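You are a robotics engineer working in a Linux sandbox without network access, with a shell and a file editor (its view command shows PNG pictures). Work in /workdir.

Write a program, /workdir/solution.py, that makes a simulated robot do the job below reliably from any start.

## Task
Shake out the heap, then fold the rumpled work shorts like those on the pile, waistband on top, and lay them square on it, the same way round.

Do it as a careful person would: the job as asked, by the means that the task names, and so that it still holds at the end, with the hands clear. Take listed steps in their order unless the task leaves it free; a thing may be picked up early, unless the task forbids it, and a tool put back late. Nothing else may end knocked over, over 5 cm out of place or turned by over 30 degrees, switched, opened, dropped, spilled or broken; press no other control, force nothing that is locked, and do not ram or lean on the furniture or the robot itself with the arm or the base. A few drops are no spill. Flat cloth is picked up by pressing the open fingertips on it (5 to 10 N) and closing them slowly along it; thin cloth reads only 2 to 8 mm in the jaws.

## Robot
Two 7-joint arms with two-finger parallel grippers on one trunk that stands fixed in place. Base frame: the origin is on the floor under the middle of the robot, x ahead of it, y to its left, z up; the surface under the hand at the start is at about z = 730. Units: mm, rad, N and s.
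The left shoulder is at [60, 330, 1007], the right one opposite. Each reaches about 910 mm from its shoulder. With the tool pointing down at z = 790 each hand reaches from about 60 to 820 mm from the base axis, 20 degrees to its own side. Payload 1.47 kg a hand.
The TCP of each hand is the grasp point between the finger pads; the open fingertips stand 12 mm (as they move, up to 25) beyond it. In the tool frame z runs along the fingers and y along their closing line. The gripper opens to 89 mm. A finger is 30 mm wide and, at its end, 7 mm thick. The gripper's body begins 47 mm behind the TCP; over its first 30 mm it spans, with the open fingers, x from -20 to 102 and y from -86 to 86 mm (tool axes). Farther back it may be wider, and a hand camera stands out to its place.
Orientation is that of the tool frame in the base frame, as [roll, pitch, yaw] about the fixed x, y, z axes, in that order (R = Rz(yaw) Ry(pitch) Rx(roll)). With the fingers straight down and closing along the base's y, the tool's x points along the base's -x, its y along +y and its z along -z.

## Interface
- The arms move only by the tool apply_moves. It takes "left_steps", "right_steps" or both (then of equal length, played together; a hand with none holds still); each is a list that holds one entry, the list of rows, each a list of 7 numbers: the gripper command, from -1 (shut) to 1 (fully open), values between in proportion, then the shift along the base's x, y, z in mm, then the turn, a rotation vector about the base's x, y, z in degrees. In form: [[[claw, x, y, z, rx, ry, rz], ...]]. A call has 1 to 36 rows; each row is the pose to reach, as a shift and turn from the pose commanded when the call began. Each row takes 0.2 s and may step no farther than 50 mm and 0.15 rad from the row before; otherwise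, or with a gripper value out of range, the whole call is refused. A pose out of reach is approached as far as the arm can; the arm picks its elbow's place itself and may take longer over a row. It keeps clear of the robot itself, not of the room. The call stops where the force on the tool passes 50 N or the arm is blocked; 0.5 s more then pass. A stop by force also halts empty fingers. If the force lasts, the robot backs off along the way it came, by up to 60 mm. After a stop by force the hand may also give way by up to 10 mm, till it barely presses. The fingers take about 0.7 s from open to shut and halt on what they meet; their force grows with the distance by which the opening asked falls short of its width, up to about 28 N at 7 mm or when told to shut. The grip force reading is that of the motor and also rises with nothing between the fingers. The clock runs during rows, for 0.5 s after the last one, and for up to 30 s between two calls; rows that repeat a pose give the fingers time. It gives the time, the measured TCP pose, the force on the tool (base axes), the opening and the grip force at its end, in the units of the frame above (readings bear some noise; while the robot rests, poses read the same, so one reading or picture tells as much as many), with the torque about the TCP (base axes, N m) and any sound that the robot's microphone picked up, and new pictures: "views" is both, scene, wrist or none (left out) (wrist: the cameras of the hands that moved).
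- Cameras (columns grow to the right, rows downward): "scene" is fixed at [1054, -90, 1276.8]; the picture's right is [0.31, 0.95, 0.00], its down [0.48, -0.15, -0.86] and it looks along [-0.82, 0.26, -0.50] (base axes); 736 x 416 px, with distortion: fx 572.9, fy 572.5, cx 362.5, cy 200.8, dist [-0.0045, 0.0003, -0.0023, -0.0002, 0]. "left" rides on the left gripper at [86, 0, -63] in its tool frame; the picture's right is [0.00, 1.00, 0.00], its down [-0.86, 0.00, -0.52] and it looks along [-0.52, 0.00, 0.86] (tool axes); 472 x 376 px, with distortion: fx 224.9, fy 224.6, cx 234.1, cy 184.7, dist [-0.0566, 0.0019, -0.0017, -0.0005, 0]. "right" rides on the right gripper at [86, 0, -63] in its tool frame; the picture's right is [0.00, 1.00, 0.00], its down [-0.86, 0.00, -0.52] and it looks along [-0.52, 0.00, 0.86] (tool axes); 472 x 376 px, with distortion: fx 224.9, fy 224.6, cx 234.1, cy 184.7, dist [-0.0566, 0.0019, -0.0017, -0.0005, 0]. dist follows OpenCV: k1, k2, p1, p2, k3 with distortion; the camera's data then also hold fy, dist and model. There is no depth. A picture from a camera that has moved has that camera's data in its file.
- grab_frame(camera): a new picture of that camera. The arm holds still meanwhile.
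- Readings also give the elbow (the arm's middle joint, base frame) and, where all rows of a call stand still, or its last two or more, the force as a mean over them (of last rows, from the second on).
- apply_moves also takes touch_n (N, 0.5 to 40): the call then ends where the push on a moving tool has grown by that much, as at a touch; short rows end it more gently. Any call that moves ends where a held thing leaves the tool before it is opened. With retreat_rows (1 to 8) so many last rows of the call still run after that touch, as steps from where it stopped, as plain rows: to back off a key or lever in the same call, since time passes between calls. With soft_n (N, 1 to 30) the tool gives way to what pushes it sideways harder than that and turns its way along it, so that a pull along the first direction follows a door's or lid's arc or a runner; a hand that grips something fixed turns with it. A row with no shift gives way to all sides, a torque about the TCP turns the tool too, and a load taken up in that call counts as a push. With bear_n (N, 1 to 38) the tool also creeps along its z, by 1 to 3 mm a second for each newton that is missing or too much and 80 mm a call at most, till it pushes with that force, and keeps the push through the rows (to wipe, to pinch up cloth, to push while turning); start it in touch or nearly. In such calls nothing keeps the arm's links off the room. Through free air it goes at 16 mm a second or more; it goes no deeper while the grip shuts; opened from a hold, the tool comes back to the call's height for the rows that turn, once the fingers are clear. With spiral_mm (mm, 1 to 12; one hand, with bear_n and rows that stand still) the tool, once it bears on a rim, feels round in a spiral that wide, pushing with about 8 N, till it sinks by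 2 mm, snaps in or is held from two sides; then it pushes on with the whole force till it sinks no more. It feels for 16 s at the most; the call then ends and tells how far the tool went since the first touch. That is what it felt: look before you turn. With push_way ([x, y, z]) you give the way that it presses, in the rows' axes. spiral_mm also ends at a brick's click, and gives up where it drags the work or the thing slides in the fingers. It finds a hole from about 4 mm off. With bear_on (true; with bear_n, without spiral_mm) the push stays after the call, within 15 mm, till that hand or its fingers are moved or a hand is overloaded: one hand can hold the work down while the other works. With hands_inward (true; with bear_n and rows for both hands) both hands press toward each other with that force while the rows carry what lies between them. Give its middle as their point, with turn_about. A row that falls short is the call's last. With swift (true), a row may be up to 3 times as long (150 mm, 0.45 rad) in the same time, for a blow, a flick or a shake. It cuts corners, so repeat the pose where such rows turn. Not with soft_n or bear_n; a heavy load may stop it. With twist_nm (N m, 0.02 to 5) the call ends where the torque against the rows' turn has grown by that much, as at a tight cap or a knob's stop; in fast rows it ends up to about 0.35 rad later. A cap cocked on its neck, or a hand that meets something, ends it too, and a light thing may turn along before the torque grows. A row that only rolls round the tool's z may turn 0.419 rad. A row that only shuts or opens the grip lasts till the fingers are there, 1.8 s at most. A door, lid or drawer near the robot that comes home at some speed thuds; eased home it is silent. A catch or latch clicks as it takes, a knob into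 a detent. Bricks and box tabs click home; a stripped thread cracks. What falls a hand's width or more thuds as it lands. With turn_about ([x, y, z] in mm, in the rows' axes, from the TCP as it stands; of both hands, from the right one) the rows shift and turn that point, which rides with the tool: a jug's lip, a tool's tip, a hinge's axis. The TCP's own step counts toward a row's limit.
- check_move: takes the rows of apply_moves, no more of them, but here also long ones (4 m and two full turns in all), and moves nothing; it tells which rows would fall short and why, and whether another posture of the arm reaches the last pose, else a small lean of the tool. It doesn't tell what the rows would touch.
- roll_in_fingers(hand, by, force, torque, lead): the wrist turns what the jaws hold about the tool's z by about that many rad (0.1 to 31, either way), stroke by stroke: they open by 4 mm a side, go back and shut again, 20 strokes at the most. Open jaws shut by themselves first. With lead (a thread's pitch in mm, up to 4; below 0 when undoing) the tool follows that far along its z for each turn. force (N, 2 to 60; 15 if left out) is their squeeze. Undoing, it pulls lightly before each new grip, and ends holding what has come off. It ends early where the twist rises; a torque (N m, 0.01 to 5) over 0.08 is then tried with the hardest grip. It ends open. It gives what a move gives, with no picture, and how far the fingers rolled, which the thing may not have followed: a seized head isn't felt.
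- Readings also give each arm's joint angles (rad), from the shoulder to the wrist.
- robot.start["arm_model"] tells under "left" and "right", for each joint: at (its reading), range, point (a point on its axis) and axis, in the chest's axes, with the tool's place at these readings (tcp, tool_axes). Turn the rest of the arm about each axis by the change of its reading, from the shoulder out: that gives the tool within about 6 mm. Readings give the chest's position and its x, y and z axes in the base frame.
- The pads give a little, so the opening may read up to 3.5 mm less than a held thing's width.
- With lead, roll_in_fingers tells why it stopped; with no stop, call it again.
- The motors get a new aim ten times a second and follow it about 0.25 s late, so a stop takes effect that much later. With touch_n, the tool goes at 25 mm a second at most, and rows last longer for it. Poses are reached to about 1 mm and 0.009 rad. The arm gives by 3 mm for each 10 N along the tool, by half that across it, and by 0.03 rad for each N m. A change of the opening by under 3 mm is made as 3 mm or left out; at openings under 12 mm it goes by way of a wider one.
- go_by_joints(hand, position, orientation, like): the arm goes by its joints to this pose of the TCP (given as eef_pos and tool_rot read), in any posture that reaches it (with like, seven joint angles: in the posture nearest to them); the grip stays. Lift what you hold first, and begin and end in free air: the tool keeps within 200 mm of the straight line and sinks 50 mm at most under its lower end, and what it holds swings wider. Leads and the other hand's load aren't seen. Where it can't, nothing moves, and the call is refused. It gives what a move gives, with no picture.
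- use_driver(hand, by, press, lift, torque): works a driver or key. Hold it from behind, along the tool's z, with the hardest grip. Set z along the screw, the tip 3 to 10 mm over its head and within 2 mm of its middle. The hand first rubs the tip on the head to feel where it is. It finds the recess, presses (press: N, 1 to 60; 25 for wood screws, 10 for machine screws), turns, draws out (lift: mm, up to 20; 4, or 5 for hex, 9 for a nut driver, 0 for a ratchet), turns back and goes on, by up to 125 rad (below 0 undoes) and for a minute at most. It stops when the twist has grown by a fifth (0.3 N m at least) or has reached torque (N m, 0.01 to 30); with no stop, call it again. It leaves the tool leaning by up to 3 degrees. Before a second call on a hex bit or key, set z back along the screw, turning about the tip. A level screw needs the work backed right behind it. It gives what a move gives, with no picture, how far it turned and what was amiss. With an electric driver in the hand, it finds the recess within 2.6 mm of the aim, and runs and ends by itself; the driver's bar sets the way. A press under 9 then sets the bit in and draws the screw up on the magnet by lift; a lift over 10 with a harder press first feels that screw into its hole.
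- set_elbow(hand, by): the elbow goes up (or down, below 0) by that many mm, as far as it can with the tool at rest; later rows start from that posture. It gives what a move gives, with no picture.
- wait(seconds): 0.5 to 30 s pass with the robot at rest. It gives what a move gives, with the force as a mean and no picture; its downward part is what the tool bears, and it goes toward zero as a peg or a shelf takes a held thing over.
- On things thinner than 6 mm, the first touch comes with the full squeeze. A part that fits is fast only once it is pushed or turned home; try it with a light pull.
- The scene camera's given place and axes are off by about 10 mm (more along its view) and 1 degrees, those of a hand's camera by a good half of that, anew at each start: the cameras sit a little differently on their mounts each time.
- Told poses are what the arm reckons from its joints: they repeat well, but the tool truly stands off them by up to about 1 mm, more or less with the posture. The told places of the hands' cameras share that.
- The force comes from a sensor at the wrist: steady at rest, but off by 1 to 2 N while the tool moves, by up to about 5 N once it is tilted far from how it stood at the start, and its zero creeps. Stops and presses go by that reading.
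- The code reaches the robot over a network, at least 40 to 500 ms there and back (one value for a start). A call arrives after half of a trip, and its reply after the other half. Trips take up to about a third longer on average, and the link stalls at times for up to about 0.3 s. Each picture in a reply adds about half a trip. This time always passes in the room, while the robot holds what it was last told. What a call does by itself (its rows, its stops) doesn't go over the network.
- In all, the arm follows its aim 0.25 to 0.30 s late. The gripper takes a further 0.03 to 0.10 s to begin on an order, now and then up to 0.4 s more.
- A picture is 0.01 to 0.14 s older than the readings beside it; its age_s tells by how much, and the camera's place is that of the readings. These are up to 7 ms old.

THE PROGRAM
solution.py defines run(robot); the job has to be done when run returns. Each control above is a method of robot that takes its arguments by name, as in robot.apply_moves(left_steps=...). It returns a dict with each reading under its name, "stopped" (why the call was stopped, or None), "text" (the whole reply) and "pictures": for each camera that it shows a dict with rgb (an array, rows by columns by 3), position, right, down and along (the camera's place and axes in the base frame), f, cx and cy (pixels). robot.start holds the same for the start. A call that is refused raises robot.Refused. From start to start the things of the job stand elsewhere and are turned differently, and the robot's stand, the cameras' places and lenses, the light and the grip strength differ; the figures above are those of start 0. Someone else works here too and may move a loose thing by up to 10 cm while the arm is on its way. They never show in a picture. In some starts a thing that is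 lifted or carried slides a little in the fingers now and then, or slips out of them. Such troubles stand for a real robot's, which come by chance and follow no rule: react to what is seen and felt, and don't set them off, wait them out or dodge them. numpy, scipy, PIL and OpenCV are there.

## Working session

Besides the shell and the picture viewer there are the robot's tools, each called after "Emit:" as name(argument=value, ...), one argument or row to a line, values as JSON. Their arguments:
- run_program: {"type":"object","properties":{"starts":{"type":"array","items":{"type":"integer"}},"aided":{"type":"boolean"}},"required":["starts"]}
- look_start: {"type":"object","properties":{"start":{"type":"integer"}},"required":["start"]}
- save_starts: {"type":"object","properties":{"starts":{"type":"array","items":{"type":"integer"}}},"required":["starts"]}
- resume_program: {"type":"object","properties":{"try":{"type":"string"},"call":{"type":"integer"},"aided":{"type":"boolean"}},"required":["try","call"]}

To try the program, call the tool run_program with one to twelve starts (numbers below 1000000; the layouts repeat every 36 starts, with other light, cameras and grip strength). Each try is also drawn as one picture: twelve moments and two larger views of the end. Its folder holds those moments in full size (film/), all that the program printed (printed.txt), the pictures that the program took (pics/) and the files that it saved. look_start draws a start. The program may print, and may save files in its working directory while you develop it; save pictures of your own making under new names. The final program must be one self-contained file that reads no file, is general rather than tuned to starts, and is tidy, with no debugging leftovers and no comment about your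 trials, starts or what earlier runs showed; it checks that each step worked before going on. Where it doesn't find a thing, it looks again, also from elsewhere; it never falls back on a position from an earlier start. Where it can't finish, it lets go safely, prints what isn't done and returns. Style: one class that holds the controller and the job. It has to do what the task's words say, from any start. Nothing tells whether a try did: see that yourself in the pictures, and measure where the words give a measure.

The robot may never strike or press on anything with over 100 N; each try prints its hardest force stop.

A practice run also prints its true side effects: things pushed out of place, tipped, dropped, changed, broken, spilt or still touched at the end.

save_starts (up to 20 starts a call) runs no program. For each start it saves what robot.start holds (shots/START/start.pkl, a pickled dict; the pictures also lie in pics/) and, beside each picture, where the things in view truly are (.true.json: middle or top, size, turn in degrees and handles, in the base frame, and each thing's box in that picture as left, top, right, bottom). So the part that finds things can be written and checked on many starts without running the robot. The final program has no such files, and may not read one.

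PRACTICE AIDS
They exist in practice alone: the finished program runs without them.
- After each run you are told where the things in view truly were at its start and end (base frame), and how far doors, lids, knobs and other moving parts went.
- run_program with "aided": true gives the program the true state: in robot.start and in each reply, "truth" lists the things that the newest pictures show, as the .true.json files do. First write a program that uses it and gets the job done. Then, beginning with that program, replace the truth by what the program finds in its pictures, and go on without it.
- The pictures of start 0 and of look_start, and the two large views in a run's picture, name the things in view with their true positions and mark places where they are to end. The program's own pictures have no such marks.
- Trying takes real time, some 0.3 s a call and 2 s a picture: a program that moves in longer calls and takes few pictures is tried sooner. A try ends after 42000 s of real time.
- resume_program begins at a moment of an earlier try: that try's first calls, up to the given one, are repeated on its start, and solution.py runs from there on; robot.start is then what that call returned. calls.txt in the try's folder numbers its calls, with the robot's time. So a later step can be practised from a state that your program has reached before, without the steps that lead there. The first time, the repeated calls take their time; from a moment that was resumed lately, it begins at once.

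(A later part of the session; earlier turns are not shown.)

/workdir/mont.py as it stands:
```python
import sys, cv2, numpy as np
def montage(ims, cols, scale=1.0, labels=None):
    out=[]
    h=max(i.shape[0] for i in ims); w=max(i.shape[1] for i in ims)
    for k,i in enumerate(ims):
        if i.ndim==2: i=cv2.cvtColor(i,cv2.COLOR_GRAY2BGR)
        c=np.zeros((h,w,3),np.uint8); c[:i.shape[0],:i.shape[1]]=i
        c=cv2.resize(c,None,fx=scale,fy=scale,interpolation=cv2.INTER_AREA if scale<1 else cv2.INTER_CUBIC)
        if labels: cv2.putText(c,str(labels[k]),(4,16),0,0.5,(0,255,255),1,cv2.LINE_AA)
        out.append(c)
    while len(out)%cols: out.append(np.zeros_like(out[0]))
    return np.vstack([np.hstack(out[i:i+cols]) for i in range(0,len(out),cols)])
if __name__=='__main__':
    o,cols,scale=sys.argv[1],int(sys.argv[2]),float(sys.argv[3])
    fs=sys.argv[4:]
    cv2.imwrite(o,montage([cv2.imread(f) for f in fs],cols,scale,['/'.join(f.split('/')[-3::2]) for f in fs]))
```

```bash
cd /workdir && sed -n 420,911p core.py
```

```text
        return self.table + (BOARD_TOP if max(abs(u - 4), abs(v - 5)) < BOARD_HALF + 35 else 0)

    def free_width(self):
        """How far to the left the table is free of the board."""
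        return placed(np.array([(1, -1), (-1, -1)]) * BOARD_HALF + (4, 5), self.pile)[:, 1].min()

    def find_edge(self):
        """The y of the table's right edge, as the sharpest line along x that all pictures agree on."""
        xs, ys = np.arange(260, 800, 6.0), np.arange(-180, 20, 1.0)
        points, scores = np.stack(np.broadcast_arrays(xs[:, None], ys, self.table), -1), []
        for pic in self.pictures:
            u, v = self.project(pic, points)
            colour = np.log(cv2.remap(pic["rgb"].astype(np.float32), u, v, cv2.INTER_LINEAR) + 8)
            shown = cv2.remap(self.clear_of_fingers(pic), u, v, cv2.INTER_NEAREST).all(1)
            change = np.linalg.norm(ndimage.gaussian_filter1d(colour, 1.5, axis=1, order=1), axis=2)
            scores.append(np.median(change[shown], 0))
        return ys[np.argmax(np.min(scores, 0))]

    def survey(self):
        """Looks at the free part of the table from above and returns the shorts' silhouette."""
        self.move({h: self.at(h, np.r_[self.pose[h][:2], max(self.pose[h][2], self.table + 150)]) for h in HANDS})
        self.move({"right": self.rest_pose("right")})
        self.straighten("right")
        self.pictures = [self.look(left=self.eye(place, 0, lean))["left"] for place, lean in (
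            ([620, 180, 1230], (22, -5)), ([420, 180, 1230], (10, -5)))]
        self.straighten("left")
        if self.edge is None:
            self.edge = self.find_edge()
        mask, self.seen = self.cloth_map(self.pictures, self.table + 6)
        parts = self.blobs(mask, 12000)
        if not parts:
            raise Unfinished("the shorts are not to be seen on the table")
        return parts[0]

    def feel_table(self, mask):
        """Touches a bare spot of the table to learn its height."""
        spots = np.array([(x, y) for x in (320, 520, 700) for y in (40, 180, 320)], float)
        spot = spots[np.argmax(distance_to(mask)(spots))]
        low, high = (self.stance("left", spot, 0, 0, self.table + height, turns=[0])[0] for height in (-15, 25))
        self.move({"left": self.at("left", high[:3] + (0, 0, 150), 0, SHUT)}, {"left": high})
        if not self.move({"left": low}, step=10, touch_n=4):
            self.table = self.pose["left"][2] + 24 * self.rotation(self.pose["left"])[2, 2]
        self.move({"left": self.shifted("left", (0, 0, 170))})

    def band_marks(self, rim, pictures, height):
        """For each point of a rim, how clearly the waistband's seam runs along inside it."""
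        depths = np.arange(22, 62, 2.0)
        points = rim[:, None] - bends(rim, 4)[1][:, None] * depths[:, None]
        best = np.zeros(len(rim))
        for pic in pictures:
            u, v = self.project(pic, np.dstack([points, np.full(points.shape[:2], height)]))
            shade = cv2.remap(np.log(pic["rgb"].mean(2) + 5).astype(np.float32), u, v, cv2.INTER_CUBIC)
            shown = cv2.remap(self.clear_of_fingers(pic), u, v, cv2.INTER_NEAREST).all(1)
            line = np.minimum(shade[:, :-6], shade[:, 6:]) - shade[:, 3:-3] - 0.5 * abs(shade[:, :-6] - shade[:, 6:])
            line = ndimage.maximum_filter1d(line, 2, axis=1) * shown[:, None]
            best = np.maximum(best, ndimage.median_filter(line, (9, 1), mode="wrap").max(1))
        return best

    @staticmethod
    def tips(rim):
        """Indices of a rim's convex corners."""
        turn = bends(rim)[0]
        return np.flatnonzero((turn > 30) & (turn == ndimage.maximum_filter1d(turn, 13, mode="wrap")))

    def waistband(self, mask):
        """The longest stretch of the rim that is waistband, and whether it is all of it."""
        rim = smooth_rim(mask)
        marked = self.band_marks(rim, self.pictures, self.table + 8) > 0.035
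        tips, turn, options = self.tips(rim), bends(rim)[0], []
        for first in tips:
            for last in tips:
                run = np.arange(first, first + (last - first) % len(rim) + 1) % len(rim)
                if 45 < len(run) < 108 and marked[run].mean() > 0.4:
                    whole = 335 < np.linalg.norm(rim[first] - rim[last]) < 410 and min(turn[first], turn[last]) > 45
                    options.append((whole, marked[run].sum() - 0.6 * (~marked[run]).sum(), rim[run]))
        if not options:
            return None, False
        whole, _, band = max(options, key=lambda option: option[:2])
        return band, whole

    @staticmethod
    def corner(mask, near, radius=45.0):
        """The silhouette's sharpest corner close to a point, as the crossing of its two edges."""
        rim = smooth_rim(mask)
        gap, turn = np.linalg.norm(rim - near, axis=1), bends(rim)[0]
        index = np.argmax(np.where(gap < gap.min() + radius, turn - 0.5 * gap, -np.inf))
        edges = [rim[(index + side * np.arange(3, 10)) % len(rim)] for side in (-1, 1)]
        ways = np.column_stack([unit(edge[0] - edge[-1]) for edge in edges])
        if abs(np.linalg.det(ways)) < 0.6:
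            return rim[index]
        reach = np.linalg.solve(ways * [1, -1], edges[1].mean(0) - edges[0].mean(0))[0]
        return edges[0].mean(0) + reach * ways[:, 0]

    # ---- Handling cloth ----

    def on_table(self, point):
        return point[0] > TABLE_NEAR + 20 and point[1] > self.edge + 20 and self.floor(point) < self.table + 20

    def tipped(self, tip, yaw, lean=(0, 0), grip=SHUT):
        """The pose that has the middle of the fingertips at this place."""
        pose = np.r_[tip, yaw, lean, grip]
        pose[:3] -= (12 if grip == OPEN else 24) * self.rotation(pose)[:, 2]
        return pose

    def stance(self, hand, point, yaw, slack=60, height=None, grip=SHUT, turns=range(-3, 4), least_lean=-20):
        """A pose with both fingertips level on a point, as near the yaw or its opposite as the arm can; its cost."""
        bearing = heading(point - self.shoulder[hand][:2])
        height = self.floor(point) if height is None else height
        options = [(1e4, None)]
        for off in np.arange(-slack, slack + 1, 7.5):
            for turn in yaw + off + 180 * np.array(turns):
                for lean in np.arange(least_lean, 36, 5.0) if abs(turn - bearing) < 150 else ():
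                    pose = self.tipped([*point, height + 12 * abs(toward(lean)[1])], turn, lean * toward(turn), grip)
                    span = self.stretch_of(hand, pose)
                    if span < 640:
                        options.append((0.5 * abs(off) + 0.6 * abs(lean) + 0.05 * abs(turn - bearing)
                                        + max(span - 625, 0) + 0.5 * max(CRAMPED[hand] - span, 0), pose))
        return min(options, key=lambda option: option[0])[::-1]

    def closing_way(self, pose, out):
        """The level direction of the closing line, on the side of out; zero where it runs across that."""
        way = self.rotation(pose)[:2, 1]
        share = 0 if out is None else way @ out
        return np.r_[way * np.sign(share) * (abs(share) > 0.5), 0]

    def pinch(self, poses, outs=None, opening=60.0, clear=100.0, press=7.0):
        """Presses the open fingers on the cloth, shuts them and lifts a little.

        With ways out of the cloth, the inner finger stays at the pose and the outer one comes to it."""
        slide = {h: self.closing_way(p, outs and outs[h]) * opening / 2 for h, p in poses.items()}

        def over(height):
            return {h: np.r_[p[:3] + slide[h] + (0, 0, height), p[3:6], opening / 44.5 - 1] for h, p in poses.items()}
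        high = {h: self.at(h, p[:3] + [0, 0, 60], p[3], p[6]) for h, p in over(clear).items()}
        self.move(high, over(clear))
        if self.move(over(14)):
            self.move({h: self.shifted(h) for h in poses}, {"rows": 2}, bear_n=press)
            self.move(dict({h: self.shifted(h, -slide[h], SHUT) for h in poses}, rows=5), {"rows": 2}, bear_n=press)
            self.move({h: self.shifted(h, (0, 0, 25)) for h in poses}, views="wrist")
            if self.holds(*poses):
                return True
        self.let_go(poses)
        return False

    def holds(self, *hands):
        return all(self.pose[h][6] == SHUT and self.reading[h + "_width"] > 0.8 for h in hands)

    def let_go(self, hands, away=(0, 0, 0)):
        self.move(dict({h: self.shifted(h, grip=0.0) for h in hands}, rows=2), {"rows": 1},
                  {h: self.shifted(h, np.add(away, (0, 0, 30)), 0.0) for h in hands},
                  {h: self.at(h, self.pose[h][:3] + away + (0, 0, 120), grip=0.0) for h in hands})

    def smooth_out(self, outs, opening=45.0, press=3.0):
        """Lets go at the table and strokes the pinched edges flat, each hand along its way out of the cloth."""
        slide = {h: self.closing_way(self.pose[h], out) * opening / 2 for h, out in outs.items()}
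        options = {"bear_n": press} if press else {}
        if press:
            self.move({h: self.shifted(h) for h in outs}, {"rows": 1}, **options)
        self.move(dict({h: self.shifted(h, slide[h], opening / 44.5 - 1) for h in outs}, rows=4), {"rows": 1}, **options)
        self.move({h: self.shifted(h, (0, 0, 4 if press else 0)) for h in outs}, {"rows": 1},
                  dict({h: self.shifted(h, np.r_[45 * outs[h], 4 if press else 0]) for h in outs}, rows=4),
                  {h: self.shifted(h, np.r_[45 * outs[h], 50]) for h in outs}, views="wrist")

    def pat(self, spots, floor):
        """Presses the cloth flat at spots (point, yaw) with the left fingers; returns how thick it is there."""
        thick = []
        for point, yaw in spots:
            low = self.stance("left", point, yaw, 15, floor - 12)[0]
            low[6] = 0.25
            self.move({"left": np.r_[self.pose["left"][:2], low[2] + 85, self.pose["left"][3:]]},
                      {"left": low + [0, 0, 85, 0, 0, 0, 0]}, {"left": low + [0, 0, 32, 0, 0, 0, 0]})
            self.move({"left": low}, step=8, touch_n=7)
            thick.append(self.pose["left"][2] - low[2] - 12)
        self.move({"left": self.shifted("left", (0, 0, 120))})
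        return np.array(thick)

    def shake(self, hands, size=110):
        """Shakes what the hands hold up and down and to and fro."""
        legs = [{h: self.shifted(h, size * np.array(by)) for h in hands}
                for by in ((0, 0, -1), (0, 0, 0), (0, 0, -1), (0, 0, 0), (0.55, 0, -0.2), (-0.3, 0, 0), (0, 0, 0))]
        self.move(*legs, {"rows": 2}, step=140, swift=True)

    def carry(self, *stations, step=48.0, way=None, **options):
        """Moves through stations {hand: (place, yaw)}, leaning the hands on the way as their reach asks."""
        now = {h: self.pose[h][:4] for h in stations[0]}
        legs = []
        for station in stations:
            goal = {h: np.r_[place, now[h][3] if yaw is None else yaw] for h, (place, yaw) in station.items()}
            count = int(np.ceil(max(np.linalg.norm((goal[h] - now[h])[:3]) for h in now) / (2.9 * step) + 1e-6))
            for i in range(count):
                between = {h: now[h] + (goal[h] - now[h]) * (i + 1) / count for h in now}
                legs.append({h: self.at(h, p[:3], p[3], way=way) for h, p in between.items()})
            now = goal
        return self.move(*legs, step=step, **options)

    # ---- The board under the pile ----

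    def plan_push(self, way, length, turn, aside, mask):
        """Poses of the left hand for a push at aside mm from an edge's middle, or None if it can't be made."""
        start = np.r_[placed([4, 5], self.pile), self.pile[2] + way]

        def station(part, gap=0.0):
            angle = turn * part
            middle = start[:2] + length * part * np.sinc(angle / 360) * toward(start[2] + angle / 2)
            return placed([-BOARD_HALF - 14 - gap, aside], [*middle, start[2] + angle]), start[2] + angle

        stations = [station(0, 24)] + [station(part) for part in np.linspace(0, 1, int(length / 60) + 2)]
        stations.append(station(1, 12))
        point, angle = stations[0]
        if mask is not None and distance_to(mask)(placed([(0, -50), (0, 50)], [*point, angle])).min() < 28:
            return None
        plans = [[self.stance("left", point, angle, 0, self.table + 4, OPEN, [k], -20 if k % 2 else 20)
                  for point, angle in stations] for k in range(-3, 3)]
        poses, costs = zip(*min(plans, key=lambda plan: sum(cost for _, cost in plan)))
        return poses if sum(costs) < 1e4 else None

    def push_board(self, way, length, turn, mask):
        """Slides the board along one of its axes with the open left fingers, turning it on the way."""
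        lever = -135 ** 2 * np.radians(1) / length        # mm off the middle for each degree of turn
        for aside in sorted(np.arange(-130, 131, 20.0), key=lambda aside: abs(aside - lever * turn)):
            forced = (aside - np.clip(aside - lever * turn, -30, 30)) / lever
            part = min(1, 14 / max(abs(forced - turn), 1))
            poses = self.plan_push(way, length * part, forced * part, aside, mask)
            if poses:
                break
        else:
            return False
        above = [pose + [0, 0, height, 0, 0, 0, 0] for pose, height in ((poses[0], 130), (poses[0], 48), (poses[-1], 130))]
        self.move({"left": self.at("left", above[0][:3] + [0, 0, 60], above[0][3], OPEN)},
                  {"left": above[0]}, {"left": above[1]})
        landed = self.move({"left": poses[0]}, touch_n=5)
        if landed:
            self.move(*({"left": pose} for pose in poses[1:]), step=20)
        self.move({"left": self.shifted("left", (0, 0, 130))})
        self.find_pile()
        return True

    def move_board(self, goal, tolerance, mask=None):
        """Slides the board till the pile lies at goal [x, y, turn]."""
        for _ in range(8):
            turn = goal[2] - self.pile[2]
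            u, v = placed(goal[:2] - self.pile[:2], [0, 0, -self.pile[2] - turn / 2])
            if max(abs(u), abs(v)) < tolerance and abs(turn) < tolerance / 3:
                return True
            pushes = [(90 if v > 0 else -90, abs(v)), (0 if u > 0 else 180, abs(u))]
            pushes = [push for push in pushes if push[1] > tolerance] or [max(pushes, key=lambda push: push[1])]
            for way, length in pushes:
                share = turn * length / sum(push[1] for push in pushes)
                if self.push_board(way, max(length, abs(share) / 0.37), share, mask):
                    break
            else:
                return False
        return False

    def make_room(self, mask):
        """Slides the board to the left if the spread shorts would reach it. Returns True if it pushed."""
        if self.free_width() > self.edge + 545:
            return False
        length = max(self.edge + 765 - self.pile[1], 30)
        return self.push_board(90, length, np.clip(-self.pile[2], -0.3 * length, 0.3 * length), mask)

    # ---- Shaking out ----

    def tip_grips(self, mask):
        """Places to pinch at the silhouette's corners: (point, direction out of the cloth, sharpness)."""
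        rim = smooth_rim(mask)
        turn, out = bends(rim)
        grips = []
        for index in self.tips(rim):
            for inset in (22, 35, 50, 70):
                point = rim[index] - inset * out[index]
                if self.on_table(point):
                    grips.append((point, heading(out[index]), turn[index] - 1.5 * (inset - 22)))
                    break
        return grips

    def hang_by_one(self, mask):
        """Lifts the shorts by one corner, shakes them and draws them out over the table."""
        middle, options = GRID[mask].mean(0), []
        for point, out, sharpness in self.tip_grips(mask):
            pose, cost = self.stance("left", point, out)
            options.append((cost - np.linalg.norm(point - middle) - 0.2 * sharpness, pose))
        if not options or min(cost for cost, _ in options) > 1e3:
            raise Unfinished("the shorts lie out of reach")
        pose = min(options, key=lambda option: option[0])[1]
        self.mark("one", mask, [pose])
        if not self.pinch({"left": pose}, opening=70, clear=140):
            return
        side = np.clip(self.free_width() - 110, 130, 420)
        self.carry({"left": ([*pose[:2], self.table + 220], None)}, {"left": ([600, 200, self.table + 670], 0)})
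        self.shake(["left"])
        self.carry({"left": ([800, side, self.table + 600], None)}, {"left": ([760, side - 30, self.table + 430], None)},
                   {"left": ([310, 40, self.table + 50], None)})
        self.held = []
        self.let_go(["left"])

    def plan_pair(self, points, yaws):
        """Gives each hand one of two points; returns their order, the poses and the swing that brings them abreast."""
        options = [(1e3, None, None, None)]
        for order in ((0, 1), (1, 0)):
            swing = wrap(90 - heading(points[order[0]] - points[order[1]]))
            poses, cost = {}, 0.5 * abs(swing)
            for hand, i in zip(HANDS, order):
                poses[hand], price = self.stance(hand, points[i], wrap(yaws[i], 180))
                cost += price
            if cost < 1e3 and abs(swing) < 125 and self.clearance(poses) > 15:
                options.append((cost, order, poses, swing))
        return min(options, key=lambda option: option[0])[1:]

    def lift_pair(self, poses, swing, widest, yaws=None):
        """Brings two pinched places up abreast, draws the cloth between them taut and shakes it. Returns the gap."""
        swung = {h: np.clip(poses[h][3] + swing, -110, 135) for h in HANDS}
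        yaws = swung if yaws is None else {h: np.clip(swung[h] + wrap(yaws[h] - swung[h], 180), -135, 135) for h in HANDS}
        first = np.linalg.norm((poses["left"] - poses["right"])[:2])
        gap, middle = min(first - 10, widest), (poses["left"] + poses["right"])[:2] / 2
        stations = []
        for part in (0.0, 0.33, 0.67, 1.0):
            half = toward(90 - swing * (1 - part)) * (first - 10 + (gap - first + 10) * part) / 2
            centre = middle + (np.array([560, 180]) - middle) * part
            stations.append({h: ([*(centre + side * half), self.table + 170 + 430 * part],
                                 poses[h][3] + (yaws[h] - poses[h][3]) * part) for h, side in SIDES})
        self.carry(*stations)
        if gap < widest - 5 and self.holds(*HANDS):
            self.move({h: self.shifted(h, [0, side * (widest - gap) / 2, 0]) for h, side in SIDES}, touch_n=2.5)
            self.move({h: self.shifted(h, [0, -3 * side, 0]) for h, side in SIDES})
        self.shake(HANDS)
        return self.pose["left"][1] - self.pose["right"][1]

    def abreast(self, x, y, height, gap):
        return {h: ([x, y + side * gap / 2, self.table + height], None) for h, side in SIDES}

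    def lay_toward_robot(self, gap):
        """Draws what hangs from both hands over the table, so that its lower end lies far from the robot."""
        room = min(self.free_width(), self.edge + 600) - self.edge
        y, end = self.edge + room / 2 + 10, min(gap, room - 70)
        self.carry(*(self.abreast(x, y, height, wide) for x, height, wide in (
            (800, 560, gap), (815, 410, gap), (660, 390, gap), (300, 45, end))))
        self.held = [self.pose[h][:2] for h in HANDS]
        self.let_go(HANDS)

    def lay_flat(self, gap, outs):
        """Lays shorts that hang by the waist's corners, hems near and the right seam just over the table's edge."""
        y = self.edge + 245
        self.carry(self.abreast(215, y, 560, gap), views="scene")
        self.carry(self.abreast(220, y, 425, gap), self.abreast(380, y, 395, gap), views="scene")
        self.carry(self.abreast(680, y, 75, gap))
        ends = {h: np.array([700, y + side * gap / 2]) + 55 * outs[h] for h, side in SIDES}
        lowest = {h: self.stance(h, ends[h], self.pose[h][3], 45, self.table + 6, turns=[0])[0] for h in HANDS}
        self.move({h: lowest[h] - np.r_[55 * outs[h], np.zeros(5)] for h in HANDS}, step=25)
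        self.held = []
        self.smooth_out(outs)

    def hold_by_waist(self, band):
        """Takes the shorts by the corners of their waistband and lays them flat. Returns None if out of reach."""
        points, outs = [], []
        for end, side in ((band, 1), (band[::-1], -1)):
            along = unit(end[20] - end[3])
            normal = side * np.array([along[1], -along[0]])
            outs.append(unit(normal - along) if self.variant["waist"] == "D" else normal)
            points.append(end[0] + (26 * along - 26 * normal if self.variant["waist"] == "D" else 17 * along - 40 * normal))
        if not all(self.on_table(point) for point in points):
            return None
        order, poses, swing = self.plan_pair(points, [heading(out) + 90 for out in outs])
        if poses is None:
            return None
        self.mark("waist", None, poses.values(), [band])
        if not self.pinch(poses, {h: outs[i] for h, i in zip(HANDS, order)}, 45 if self.variant["waist"] == "D" else 32):
            return False
        slant = 45 if self.variant["waist"] == "D" else 0
        gap = self.lift_pair(poses, swing, 375, {h: side * slant - 90 for h, side in SIDES})
        if not self.holds(*HANDS):
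            self.lay_toward_robot(gap)
            return False
        self.lay_flat(gap, {h: toward(side * slant) for h, side in SIDES})
        return True

    def hold_by_tips(self, mask):
        """Takes the shorts by two corners far apart, spreads and shakes them. Returns False if none will do."""
        grips = self.tip_grips(mask)
        pairs = []
        for i, a in enumerate(grips):
            for b in grips[:i]:
                length = way_through(mask, a[0], b[0])
                if length > 400 and np.linalg.norm(a[0] - b[0]) > 200:
                    pairs.append((length + 0.5 * (min(a[2], 100) + min(b[2], 100)), a, b))
        for _, a, b in sorted(pairs, key=lambda pair: -pair[0])[:3]:
            _, poses, swing = self.plan_pair([a[0], b[0]], [a[1], b[1]])
            if poses:
                self.mark("pair", mask, poses.values())
                if self.pinch(poses):
                    self.lay_toward_robot(self.lift_pair(poses, swing, 570))
                return True
        return False

    # ---- Folding ----

    @staticmethod
    def sides_at(mask, place, s):
        """How far the silhouette reaches to the right and to the left of the centre line, s from the waist."""
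        across = np.arange(-380, 380, 1.0)
        inside = across[distance_to(mask)(placed(np.c_[np.full(len(across), -s), across], place)) < 0]
        return (inside.min(), inside.max()) if len(inside) else (0.0, 0.0)

    def fold_in_half(self, mask, place):
        """Lays the left leg on the right one."""
        poses, start, end, outs = {}, {}, {}, {}
        for hand, s in zip(HANDS, (self.variant["s"], 385)):
            rim = [np.array([-at, self.sides_at(mask, place, at)[1]]) for at in (s - 20, s, s + 20)]
            along = unit(rim[0] - rim[2])
            out = np.array([-along[1], along[0]])
            point = rim[1] - (self.variant["inset"] if hand == "left" else 12) * out
            start[hand], end[hand] = placed(point, place), placed(point * [1, -1], place)
            outs[hand] = placed(out, [0, 0, place[2]])
            poses[hand] = self.stance(hand, start[hand], heading(outs[hand]) - (90 if hand == "left" else 0), 30)[0]
            if poses[hand] is None:
                return False
        self.mark("half fold", mask, [*poses.values(), *end.values()], [placed(FLAT, place)])
        if not self.pinch(poses, outs, 40):
            return False
        legs, left = [], toward(place[2] + 90)
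        yaws = {"left": 2 * wrap(place[2] - poses["left"][3], 180), "right": 0}
        for part, rise in self.variant["arc"]:
            legs.append({})
            for h in HANDS:
                tip = np.r_[start[h] + (end[h] - start[h]) * part,
                            self.table + 12 + rise * np.linalg.norm(end[h] - start[h]) / 2]
                yaw = poses[h][3] + part * yaws[h]
                lean = self.at(h, tip + (0, 0, 24), yaw, way=toward(yaw) if h == "left" else None)[4:6]
                legs[-1][h] = self.tipped(tip, yaw, lean)
        self.move(*legs[:2], step=40)
        self.move(legs[2], step=40, views="scene")
        self.move(legs[3], step=40)
        self.move(*legs[4:], step=25, views="both")
        held = self.holds(*HANDS)
        self.move(dict({h: self.shifted(h, grip=-0.1) for h in HANDS}, rows=3), {"rows": 2},
                  dict({h: self.shifted(h, np.r_[-self.variant["sweep"] * left, 4], -0.1) for h in HANDS}, rows=3),
                  {h: self.shifted(h, np.r_[-(self.variant["sweep"] + 15) * left, 60], -0.1) for h in HANDS}, views="wrist")
        return held

    def take_at_fold(self, mask, place):
        """Grips both layers at either end of the cross fold. Returns the gap between the fingertips, or None."""
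        left, inset = toward(place[2] + 90), 24
        fold = placed([-HOLD_AT, self.sides_at(mask, place, HOLD_AT - 15)[1]], place)
        pose = self.stance("left", fold - inset * left, place[2], 0, turns=[0])[0]
        pull = max(self.edge - self.variant["over"] + HOLD_WIDTH - fold[1], 0)
        seam = fold - left * (fold[1] - self.edge + 6) / left[1]
        self.mark("z", mask, [pose, seam, [pull, 0]], [placed(HALF, place)])
        if not self.pinch({"left": pose}, {"left": left}, 44, press=8):
            return None
        self.move({"left": pose + np.r_[pull * left, 14, np.zeros(4)]}, step=15)

        def beside(back, height, grip):
            pose = self.tipped([*(seam - back * left), self.table + height], place[2], 85 * left)
            return {"right": np.r_[pose[:6], grip]}
        self.move(beside(80, 170, 0.5))
        self.move(beside(80, 0, 0.5), views="wrist")
        self.move(beside(0, 0, 0.5), step=25, views="wrist")
        self.move(dict(beside(0, 4, SHUT), rows=5), {"rows": 2}, views="wrist")
        if not self.holds(*HANDS):
            return None
        return np.linalg.norm(fold - seam) + pull - inset, inset

    def drape_on_pile(self, gap, inset):
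        """Lets both ends hang from the cross fold and draws them onto the pile, the legs underneath."""
        turn = heading(self.pose["right"][4:6]) - 90
        yaw = self.pose["left"][3] - turn
        here = (self.pose["left"][:3] + 24 * self.rotation(self.pose["left"])[:, 2])[:2]

        def hold(point, angle, height, low=0.0):
            left = toward(angle + 90)
            return {"left": self.tipped([*point, height], yaw + angle,
                                        10 * (1 - low) * toward(angle) - self.variant["lean"] * low * left),
                    "right": self.tipped([*(point - (gap - 1) * left), height], angle, (85 - 25 * low) * left)}

        def over(u, height, low):
            return hold(placed([u, 151 - inset], self.pile), self.pile[2], self.table + PILE_TOP + height, low)
        self.move(hold(here, turn, self.table + 40), hold(here, turn, self.table + 370), step=35, views="both")
        self.shake(HANDS, 60)
        self.move(over(200, 280, 0), {"rows": 3}, views="both")
        self.move(over(200, 212, 0), over(110, 200, 0), step=20, views="both")
        self.move(over(10, 115, 0.4), step=20, views="both")
        self.move(over(-70, 40, 0.9), over(-110, 15, 1), step=15, views="both")
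        held = self.holds(*HANDS)
        out = {h: np.r_[side * toward(self.pile[2] + 90), 0] for h, side in SIDES}
        self.move(dict({h: self.shifted(h, (0, 0, 4), -0.6) for h in HANDS}, rows=3), {"rows": 2})
        self.move({h: self.shifted(h, 50 * out[h]) for h in HANDS}, step=15, views="both")
        self.move({h: self.shifted(h, 10 * out[h] + (0, 0, 50)) for h in HANDS},
                  {h: self.at(h, self.pose[h][:3] + 70 * out[h] + (0, 0, 220)) for h in HANDS})
        return held

    def mark(self, *args):
        pass
```

```bash
cd /workdir && cat dev.py exp.py off.py fin.py tops.py; ls tmp; ls runs/019_start5; nproc
```

```text
import os, pickle, time, json
class Tap:
    def __init__(s, robot, owner):
        s.r = robot; s.start = robot.start; s.Refused = robot.Refused; s.n = 0; s.o = owner; s.truth = None; s.pile = None; s.t0 = time.time()
    def __getattr__(s, name):
        def call(**kw):
            t0 = time.time(); s.n += 1
            try: l = getattr(s.r, name)(**kw)
            except s.Refused as e:
                s.o.log('REFUSED', s.n, name, e); raise
            if name == 'check_move': return l
            for t in l.get('truth') or []:
                if t['name'] == 'blue work shorts': s.truth = t
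                if t['name'].startswith('folded') and t['centre'][2] > 759: s.pile = t
            if 't' not in l: return l
            notes = [x[:170] for x in l['text'].split('\n') if (':' not in x[:26] and not x.startswith(('left joints', 'right joints'))) or 'sound' in x]
            opts = {k: v for k, v in kw.items() if not k.endswith('_steps') and k not in ('views', 'like', 'position', 'orientation')}
            notes = [x for x in notes if not x.startswith('hardest')]
            s.o.log('#%d' % s.n, name[:5], opts or '', 't%.1f' % l['t'], 'r%.0f' % (time.time()-t0), *['%s%s F%s w%s/%.0f e%d q%s' % (h[0], np.round(l[h+'_eef_pos']).astype(int).tolist(), l[h+'_wrist_force'], l[h+'_width'], l[h+'_finger_force'], l[h+'_elbow'][1], np.round(np.array(l[h+'_joint angles'])[[2,4,6]], 1).tolist()) for h in HANDS if h+'_steps' in kw or kw.get('hand') == h], *notes)
            return l
        return call

class Dev(ShortsFolder):
    KEEP = ('robot', 'reading', 'pictures')
    def __init__(s, robot, state=None):
        s.k = 0
        tap = Tap(robot, s)
        if state is None: super().__init__(tap)
        else:
            s.__dict__.update(pickle.load(open(state, 'rb'))); s.robot = tap; s.reading = robot.start; tap.n = s.calls
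    def log(s, *a):
        with open('log.txt', 'a') as f: print(*a, file=f)
    def note(s, *a):
        s.log('==', *a); print(*a, flush=True)
    def save(s, tag=''):
        s.calls = s.robot.n
        pickle.dump({k: v for k, v in s.__dict__.items() if k not in s.KEEP}, open('state_%d.pkl' % s.calls, 'wb'))
        s.log('== saved', tag, 'call', s.calls, s.robot.truth and s.robot.truth['centre'], s.robot.pile and s.robot.pile['centre'], s.pile.round())
    def mark(s, tag, mask, poses=(), polys=()):
        s.draw(tag, mask, [p[:2] for p in poses], polys); s.log('==', tag, [np.round(p).astype(int).tolist() for p in poses])
    def draw(s, tag, mask=None, marks=(), polys=(), pictures=None, height=None):
        pictures = pictures or s.pictures
        tot = np.zeros(GRID.shape[:2]+(3,)); W = np.zeros(GRID.shape[:2])
        for p in pictures:
            c, sh = s.top_view(p, height or s.table+6); w = sh*(1e-12+ndimage.distance_transform_edt(sh)**3); tot += c*w[..., None]; W += w
        im = np.clip(tot/np.maximum(W, 1e-13)[..., None]*1.35, 0, 255).astype(np.uint8)
        px = lambda p: tuple(int(round(v)) for v in cells(p)[::-1])
        if mask is not None and mask.any():
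            for p in outline(mask)[::4]: im[px(p)[::-1]] = (255, 255, 0)
        for poly in polys: cv2.polylines(im, [np.array([px(p) for p in poly])], True, (0, 255, 255), 1)
        t = s.robot.truth
        if t:
            for p, col in zip(t['own_corners']+[t['neck']], [(255, 0, 0), (255, 128, 0), (0, 255, 0), (0, 160, 0), (255, 255, 255)]): cv2.circle(im, px(p), 3, col, -1)
        for p in marks: cv2.drawMarker(im, px(p), (255, 0, 255), cv2.MARKER_TILTED_CROSS, 10, 2)
        s.k += 1
        im = np.ascontiguousarray(im[::-1, ::-1, ::-1])
        cv2.putText(im, '%s c%d %s' % (tag, s.robot.n, t['lies_open'] if t else ''), (im.shape[1]-330, im.shape[0]-6), 0, 0.5, (255, 255, 255), 1, cv2.LINE_AA)
        cv2.imwrite('top_%02d.png' % s.k, im)
        pickle.dump(dict(mask=mask, truth=t, pictures=pictures, mount=s.mount, table=s.table, pile_rim=s.pile_rim, tag=tag, pile=s.pile, held=s.held, true_pile=s.robot.pile), open('top_%02d.pkl' % s.k, 'wb'))

SPOT = np.array([450., 425, -12])
def final(s, tag):
    pile = s.pile.copy()
    side = s.look(right=s.eye([*placed([0, -330], pile), s.table+230], pile[2]+80, 70*toward(pile[2]+80)))['right']
    cv2.imwrite('side_%s.png' % tag, side['rgb'][..., ::-1])
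    s.move({'right': s.rest_pose('right')})
    s.pictures = [s.look(left=s.eye([*(pile[:2]+shift), s.table+z], 0, lean))['left'] for shift, lean, z in (((-60, 0), (15, 0), 400), ((60, -40), (0, 5), 400))]
    s.draw(tag, None, [], [placed(PACKET, pile)], height=s.table+52)
    t = s.robot.truth; loc = lambda p: np.r_[placed(np.array(p[:2])-pile[:2], [0, 0, -pile[2]]), p[2]-774].round().astype(int).tolist()
    s.log('==', tag, 'top', t['top_z']-774, 'corners', [loc(p) for p in t['corners']], 'own', [loc(p) for p in t['own_corners']], 'neck', loc(t['neck']))

def variant(n):
    arcs = [((0.06, 0.25), (0.25, 0.6), (0.5, 0.78), (0.75, 0.6), (0.94, 0.25), (1, 0)), ((0.06, 0.28), (0.25, 0.66), (0.5, 0.86), (0.75, 0.76), (0.94, 0.4), (1, 0))]
    return dict(waist='DA'[n % 2], s=(75, 100)[n//2 % 2], inset=(28, 20)[n % 3 == 0], arc=arcs[n % 4 in (1, 2)], sweep=(0, 25)[n//6], over=(22, 30)[n//3 % 2], lean=(55, 0)[n % 3 == 2], pat=n % 4 < 2)

def run(robot):
    s = Dev(robot)
    n = int(os.getcwd().split('start')[-1])
    s.variant = variant(n % 12)
    s.get_bearings(); m = s.survey(); home = s.pile.copy(); t = s.table; s.feel_table(m); s.log('==', s.variant, t, s.table, s.edge, home.round()); s.save()
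    lays, last = 0, None
    for k in range(10):
        if s.make_room(m): m = s.survey()
        band, whole = s.waistband(m)
        laid = s.hold_by_waist(band) if whole else None
        if laid is not None: last = 'waist'
        elif last != 'pair' and s.hold_by_tips(m): last = 'pair'
        else: s.hang_by_one(m); last = 'one'
        m = s.survey(); s.save()
        if laid:
            lays += 1
            place, misfit = fit(FLAT, m, [0], s.edge); q = np.percentile(abs(misfit), [50, 80, 90, 100])
            s.log('== flat fit', place.round(1), q.round(1), s.robot.truth)
            if q[2] < 12+3*lays and 200 < placed([-245, 0], place)[1]-s.edge < 256:
                ok = s.fold_in_half(m, place); m = s.survey(); s.save('half')
                if ok: break
    else:
        s.draw('end', m); print('not unfolded'); return
    place, misfit = fit(HALF, m, [0], s.edge); s.log('== half fit', place.round(1), np.percentile(abs(misfit), [50, 80, 90, 100]).round(1), s.robot.truth)
    s.draw('half', m, [], [placed(HALF, place)])
    if s.variant['pat']:
        s.log('== pats', s.pat([(placed(p, place), place[2]+yaw) for p, yaw in (((-20, -155), 0), ((-55, -16), 90), ((-165, -16), 90))], s.table).round(1))
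        m = s.survey(); s.save('patted')
        place, misfit = fit(HALF, m, [0], s.edge); s.log('== half fit', place.round(1), np.percentile(abs(misfit), [50, 80, 90, 100]).round(1), s.robot.truth)
        s.draw('patted', m, [], [placed(HALF, place)])
    pics = s.pictures
    ok = s.move_board(SPOT, 15, m); s.rest(); s.pictures = pics; s.save('board %s' % ok)
    if ok:
        grip = s.take_at_fold(m, place)
        if grip:
            s.log('== held', s.drape_on_pile(*grip)); final(s, 'final'); s.save('draped')
            s.log('== pats', s.pat([(placed(p, s.pile), s.pile[2]+yaw) for p, yaw in (((-116, -80), 0), ((-116, 10), 0), ((-116, 110), 0), ((-40, 136), 90), ((85, 136), 90), ((115, -5), 0))], s.table+PILE_TOP).round(1))
            final(s, 'patted'); s.rest(); s.save('patted')
        else:
            s.let_go(['left']); s.move({'right': s.shifted('right', grip=OPEN), 'rows': 3}); s.move({'right': s.shifted('right', (0, -80, 0))}, {'right': s.shifted('right', (0, -80, 200))})
    s.log('== home', s.move_board(home, 12)); s.rest()
    print('rounds', k+1, 'real', round(time.time()-s.robot.t0))
import sys,pickle,numpy as np,cv2,glob
sys.path.insert(0,'/workdir')
import core
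from core import *
from mont import montage
st=pickle.load(open('/workdir/shots/0/start.pkl','rb'))
class R: start=st
def load(p):
    f=core.ShortsFolder(R); d=pickle.load(open(p,'rb')); f.mount=d['mount']; f.table=d['table']; f.pile_rim=d['pile_rim']; f.pictures=d['pictures']
    return f,d
def px(p): return tuple(int(round(v)) for v in (np.array(GRID.shape[:2])-1-cells(p))[::-1])
def lab(p): return p.split('/')[-2][:3]+'_'+p.split('/')[-2][9:]+' '+p[-6:-4]
# fin.py RUN tag starts... : crops of the tagged top views round the pile / half fold
import sys,glob,pickle,cv2,numpy as np
from mont import montage
run,tags=sys.argv[1],sys.argv[2].split(',')
ims=[];lab=[]
for s in sys.argv[3:] or sorted((d.split('start')[-1] for d in glob.glob('runs/%s_*'%run)),key=int):
    fs=sorted(glob.glob('runs/%s_start%s/top_*.pkl'%(run,s)))
    ds=[(f,pickle.load(open(f,'rb'))) for f in fs]
    for tag in tags:
        onpile=tag.endswith('*'); t=tag.rstrip('*')
        c=[(f,d) for f,d in ds if d['tag']==t and (d['mask'] is None)==onpile]
        if not c: continue
        f,d=c[-1]; im=cv2.imread(f[:-3]+'png')
        if onpile:
            r,q=int(439-(d['pile'][0]-140)/2),int(629-(d['pile'][1]+260)/2); im=im[r-110:r+110,q-110:q+110]
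        else: im=im[120:400,385:575]
        ims.append(im); lab.append('%s %s'%(s,t))
n=len(ims); cols=4 if tags[0].endswith('*') and n<=12 else 6 if n<=12 else 8
cv2.imwrite('tmp/a.png',montage(ims,cols,min(1.7,1500/cols/ims[0].shape[1]),lab))
import sys,glob,cv2
from mont import montage
# tops.py scale cols dirs...
ims=[];lab=[]
sc,cols=float(sys.argv[1]),int(sys.argv[2])
for d in sys.argv[3:]:
    sel=None
    if ':' in d: d,sel=d.split(':')
    fs=sorted(glob.glob(d+'/top_*.png'))
    if sel: fs=[fs[int(i)] for i in sel.split(',') if -len(fs)<=int(i)<len(fs)]
    for f in fs: ims.append(cv2.imread(f)[40:,210:]); lab.append(d.split('/')[-1]+' '+f[-6:-4])
cv2.imwrite('tmp/a.png',montage(ims,cols,sc,lab))
a.png
air.py
b.png
core012.py
core017.py
dry.py
dry2.py
dry3.py
dry_start0
e1.py
exp012.py
f1.py
t.py
v1.py
v2.py
v3.py
v4.py
calls.txt
film
film.png
log.txt
pics
printed.txt
side_final.png
side_patted.png
solution.py
state_108.pkl
state_121.pkl
state_136.pkl
state_150.pkl
state_165.pkl
state_185.pkl
state_19.pkl
state_199.pkl
state_211.pkl
state_218.pkl
state_241.pkl
state_259.pkl
state_42.pkl
state_65.pkl
state_80.pkl
state_93.pkl
top_01.pkl
top_01.png
top_02.pkl
top_02.png
top_03.pkl
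top_03.png
top_04.pkl
top_04.png
top_05.pkl
top_05.png
top_06.pkl
top_06.png
top_07.pkl
top_07.png
top_08.pkl
top_08.png
top_09.pkl
top_09.png
top_10.pkl
top_10.png
top_11.pkl
top_11.png
top_12.pkl
top_12.png
top_13.pkl
top_13.png
top_14.pkl
top_14.png
top_15.pkl
top_15.png
top_16.pkl
top_16.png
2
```

```bash
cd /workdir && python tops.py 0.62 6 runs/019_start0 runs/019_start8 && cp tmp/a.png tmp/b.png && python fin.py 019 'patted*'
```

```text
(no output)
```

View /workdir/tmp/b.png

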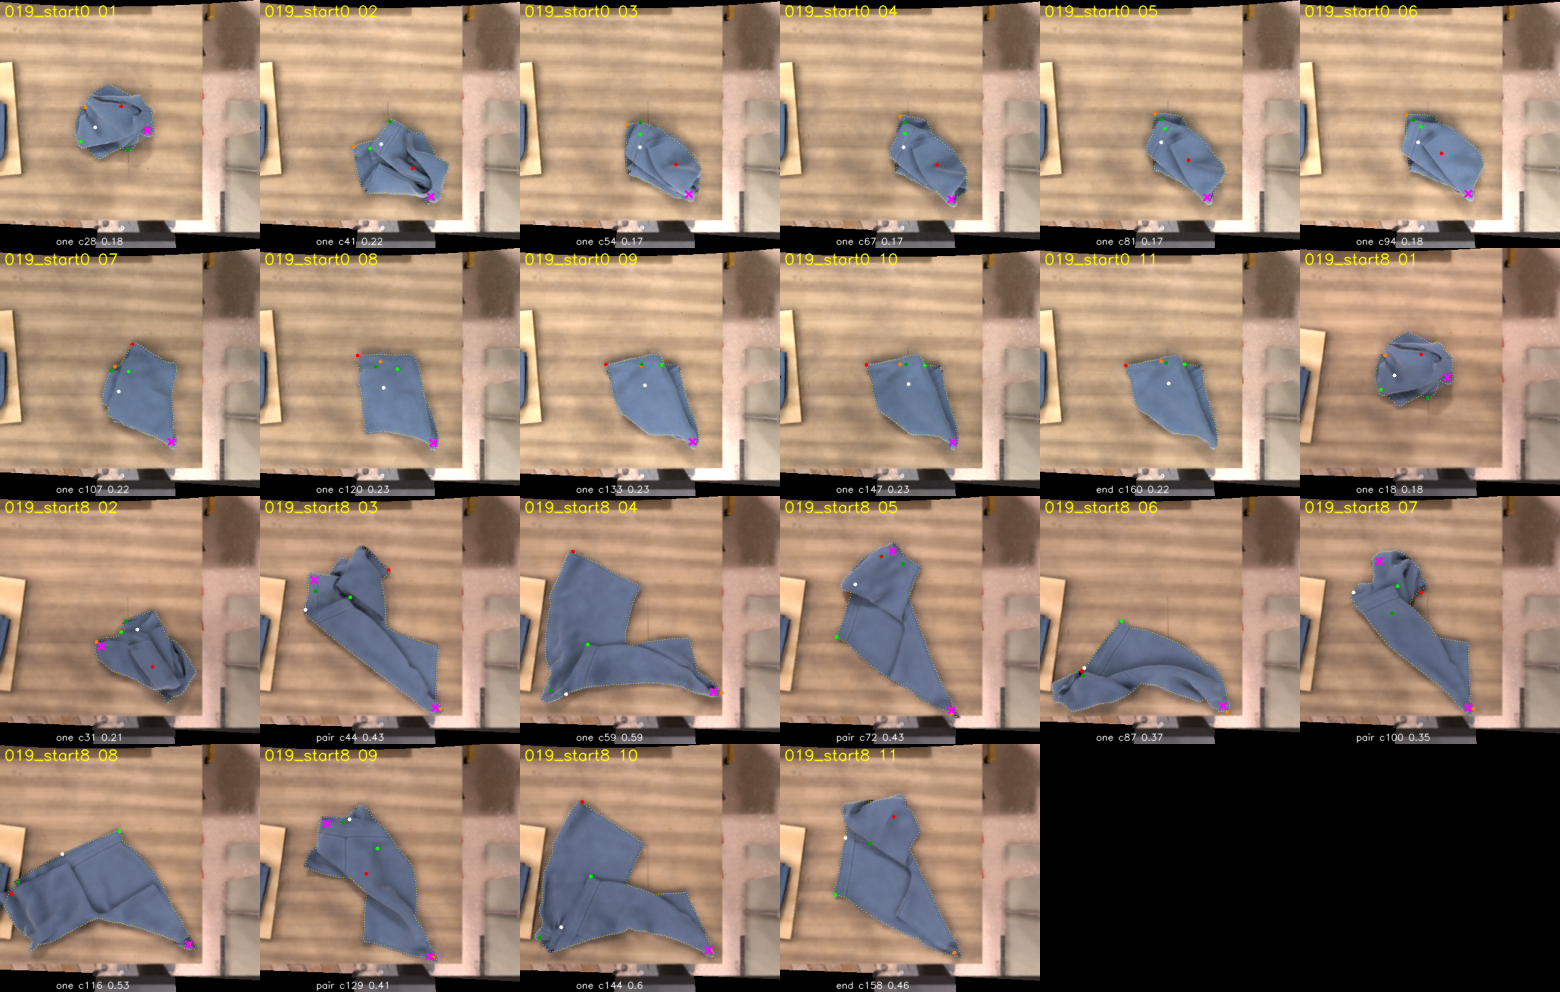

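View /workdir/tmp/a.png

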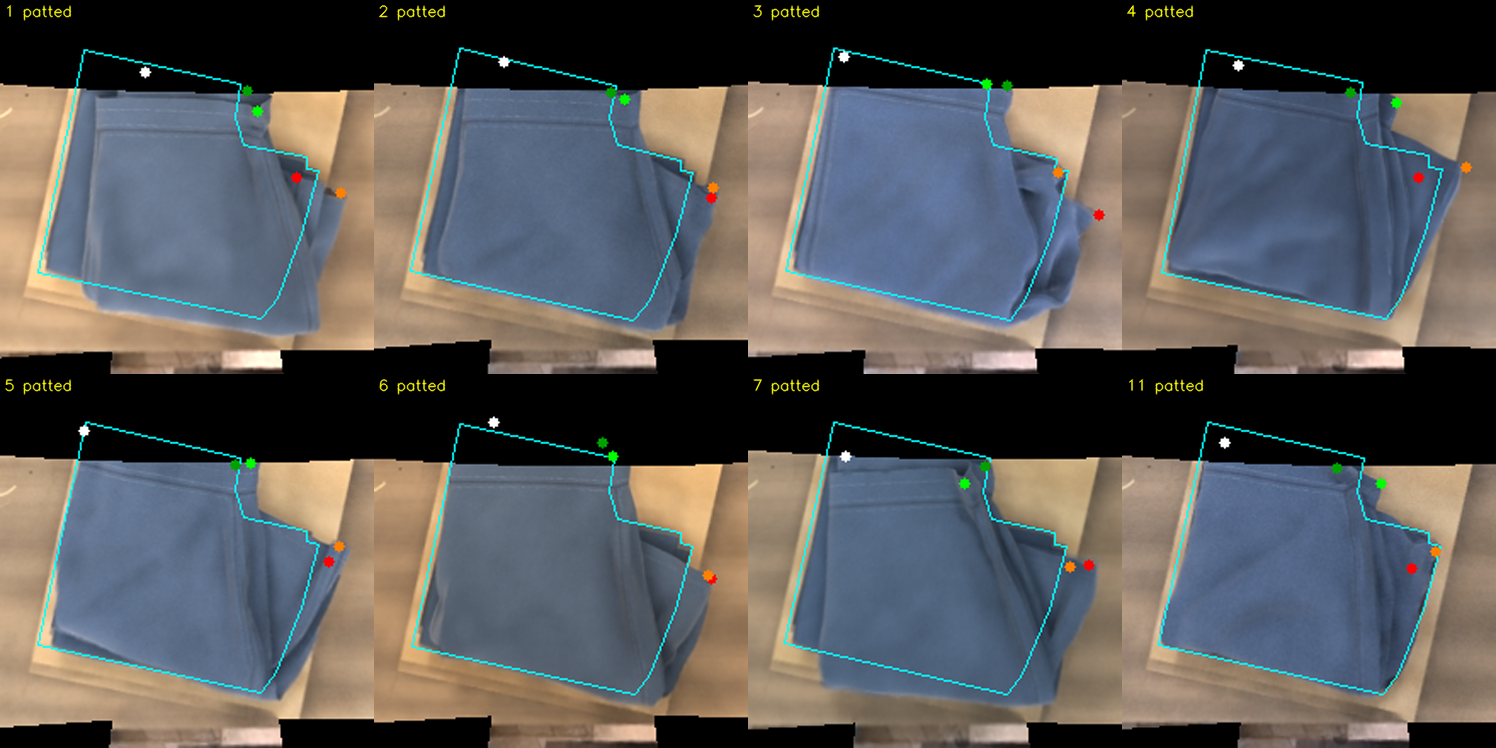

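```bash
cd /workdir && python tops.py 0.5 7 runs/017_start{0,1,4,5,6,8}:0,1,2,3,4,5,6 && cp tmp/a.png tmp/b.png && python tops.py 0.5 7 runs/017_start{2,3,9}:0,1,2,3,4,5,6 runs/019_start{3,4,9}:0,1,2,3,4,5,6; ls runs | grep 017; grep -n "def hang_by_one" -A 22 tmp/core017.py; python - <<'E'
import json,glob
f=sorted(glob.glob('/workdir/shots/0/pics/*scene*.true.json')); print(f)
print(open(f[0]).read()[:2500])
E
```

```text
017_start0
017_start1
017_start12
017_start2
017_start3
017_start31
017_start35
017_start4
017_start5
017_start6
017_start8
017_start9
666:    def hang_by_one(self, mask):
667-        """Lifts the shorts by one corner, shakes them and draws them out over the table."""
668-        middle, options = GRID[mask].mean(0), []
669-        for point, out, sharpness in self.tip_grips(mask):
670-            pose, cost = self.stance("left", point, out)
671-            options.append((cost - np.linalg.norm(point - middle) - 0.2 * sharpness, pose))
672-        if not options or min(cost for cost, _ in options) > 1e3:
673-            raise Unfinished("the shorts lie out of reach")
674-        pose = min(options, key=lambda option: option[0])[1]
675-        self.mark("one", mask, [pose])
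676-        if not self.pinch({"left": pose}, opening=70, clear=140):
677-            return
678-        side = np.clip(self.free_width() - 110, 130, 420)
679-        self.carry({"left": ([*pose[:2], self.table + 220], None)}, {"left": ([600, 200, self.table + 670], 0)})
680-        self.shake(["left"])
681-        self.carry({"left": ([800, side, self.table + 600], None)}, {"left": ([760, side - 30, self.table + 430], None)},
682-                   {"left": ([310, 40, self.table + 50], None)})
683-        self.held = []
684-        self.let_go(["left"])
685-
686-    def plan_pair(self, points, yaws):
687-        """Gives each hand one of two points; returns their order, the poses and the swing that brings them abreast."""
688-        options = [(1e3, None, None, None)]
['/workdir/shots/0/pics/000_scene.true.json']
{"time_s": 0.0, "things": [{"name": "blue work shorts", "centre": [545.0, 196.0, 763.0], "corners": [[426.0, 256.0, 740.0], [507.0, 82.0, 731.0], [666.0, 232.0, 741.0], [558.0, 330.0, 736.0]], "top_z": 852.0, "own_corners": [[596.0, 187.0, 731.0], [591.0, 305.0, 731.0], [482.0, 318.0, 733.0], [456.0, 169.0, 733.0]], "lies_open": 0.18, "neck": [528.0, 273.0, 731.0], "box": [352, 271, 539, 402]}]}
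```

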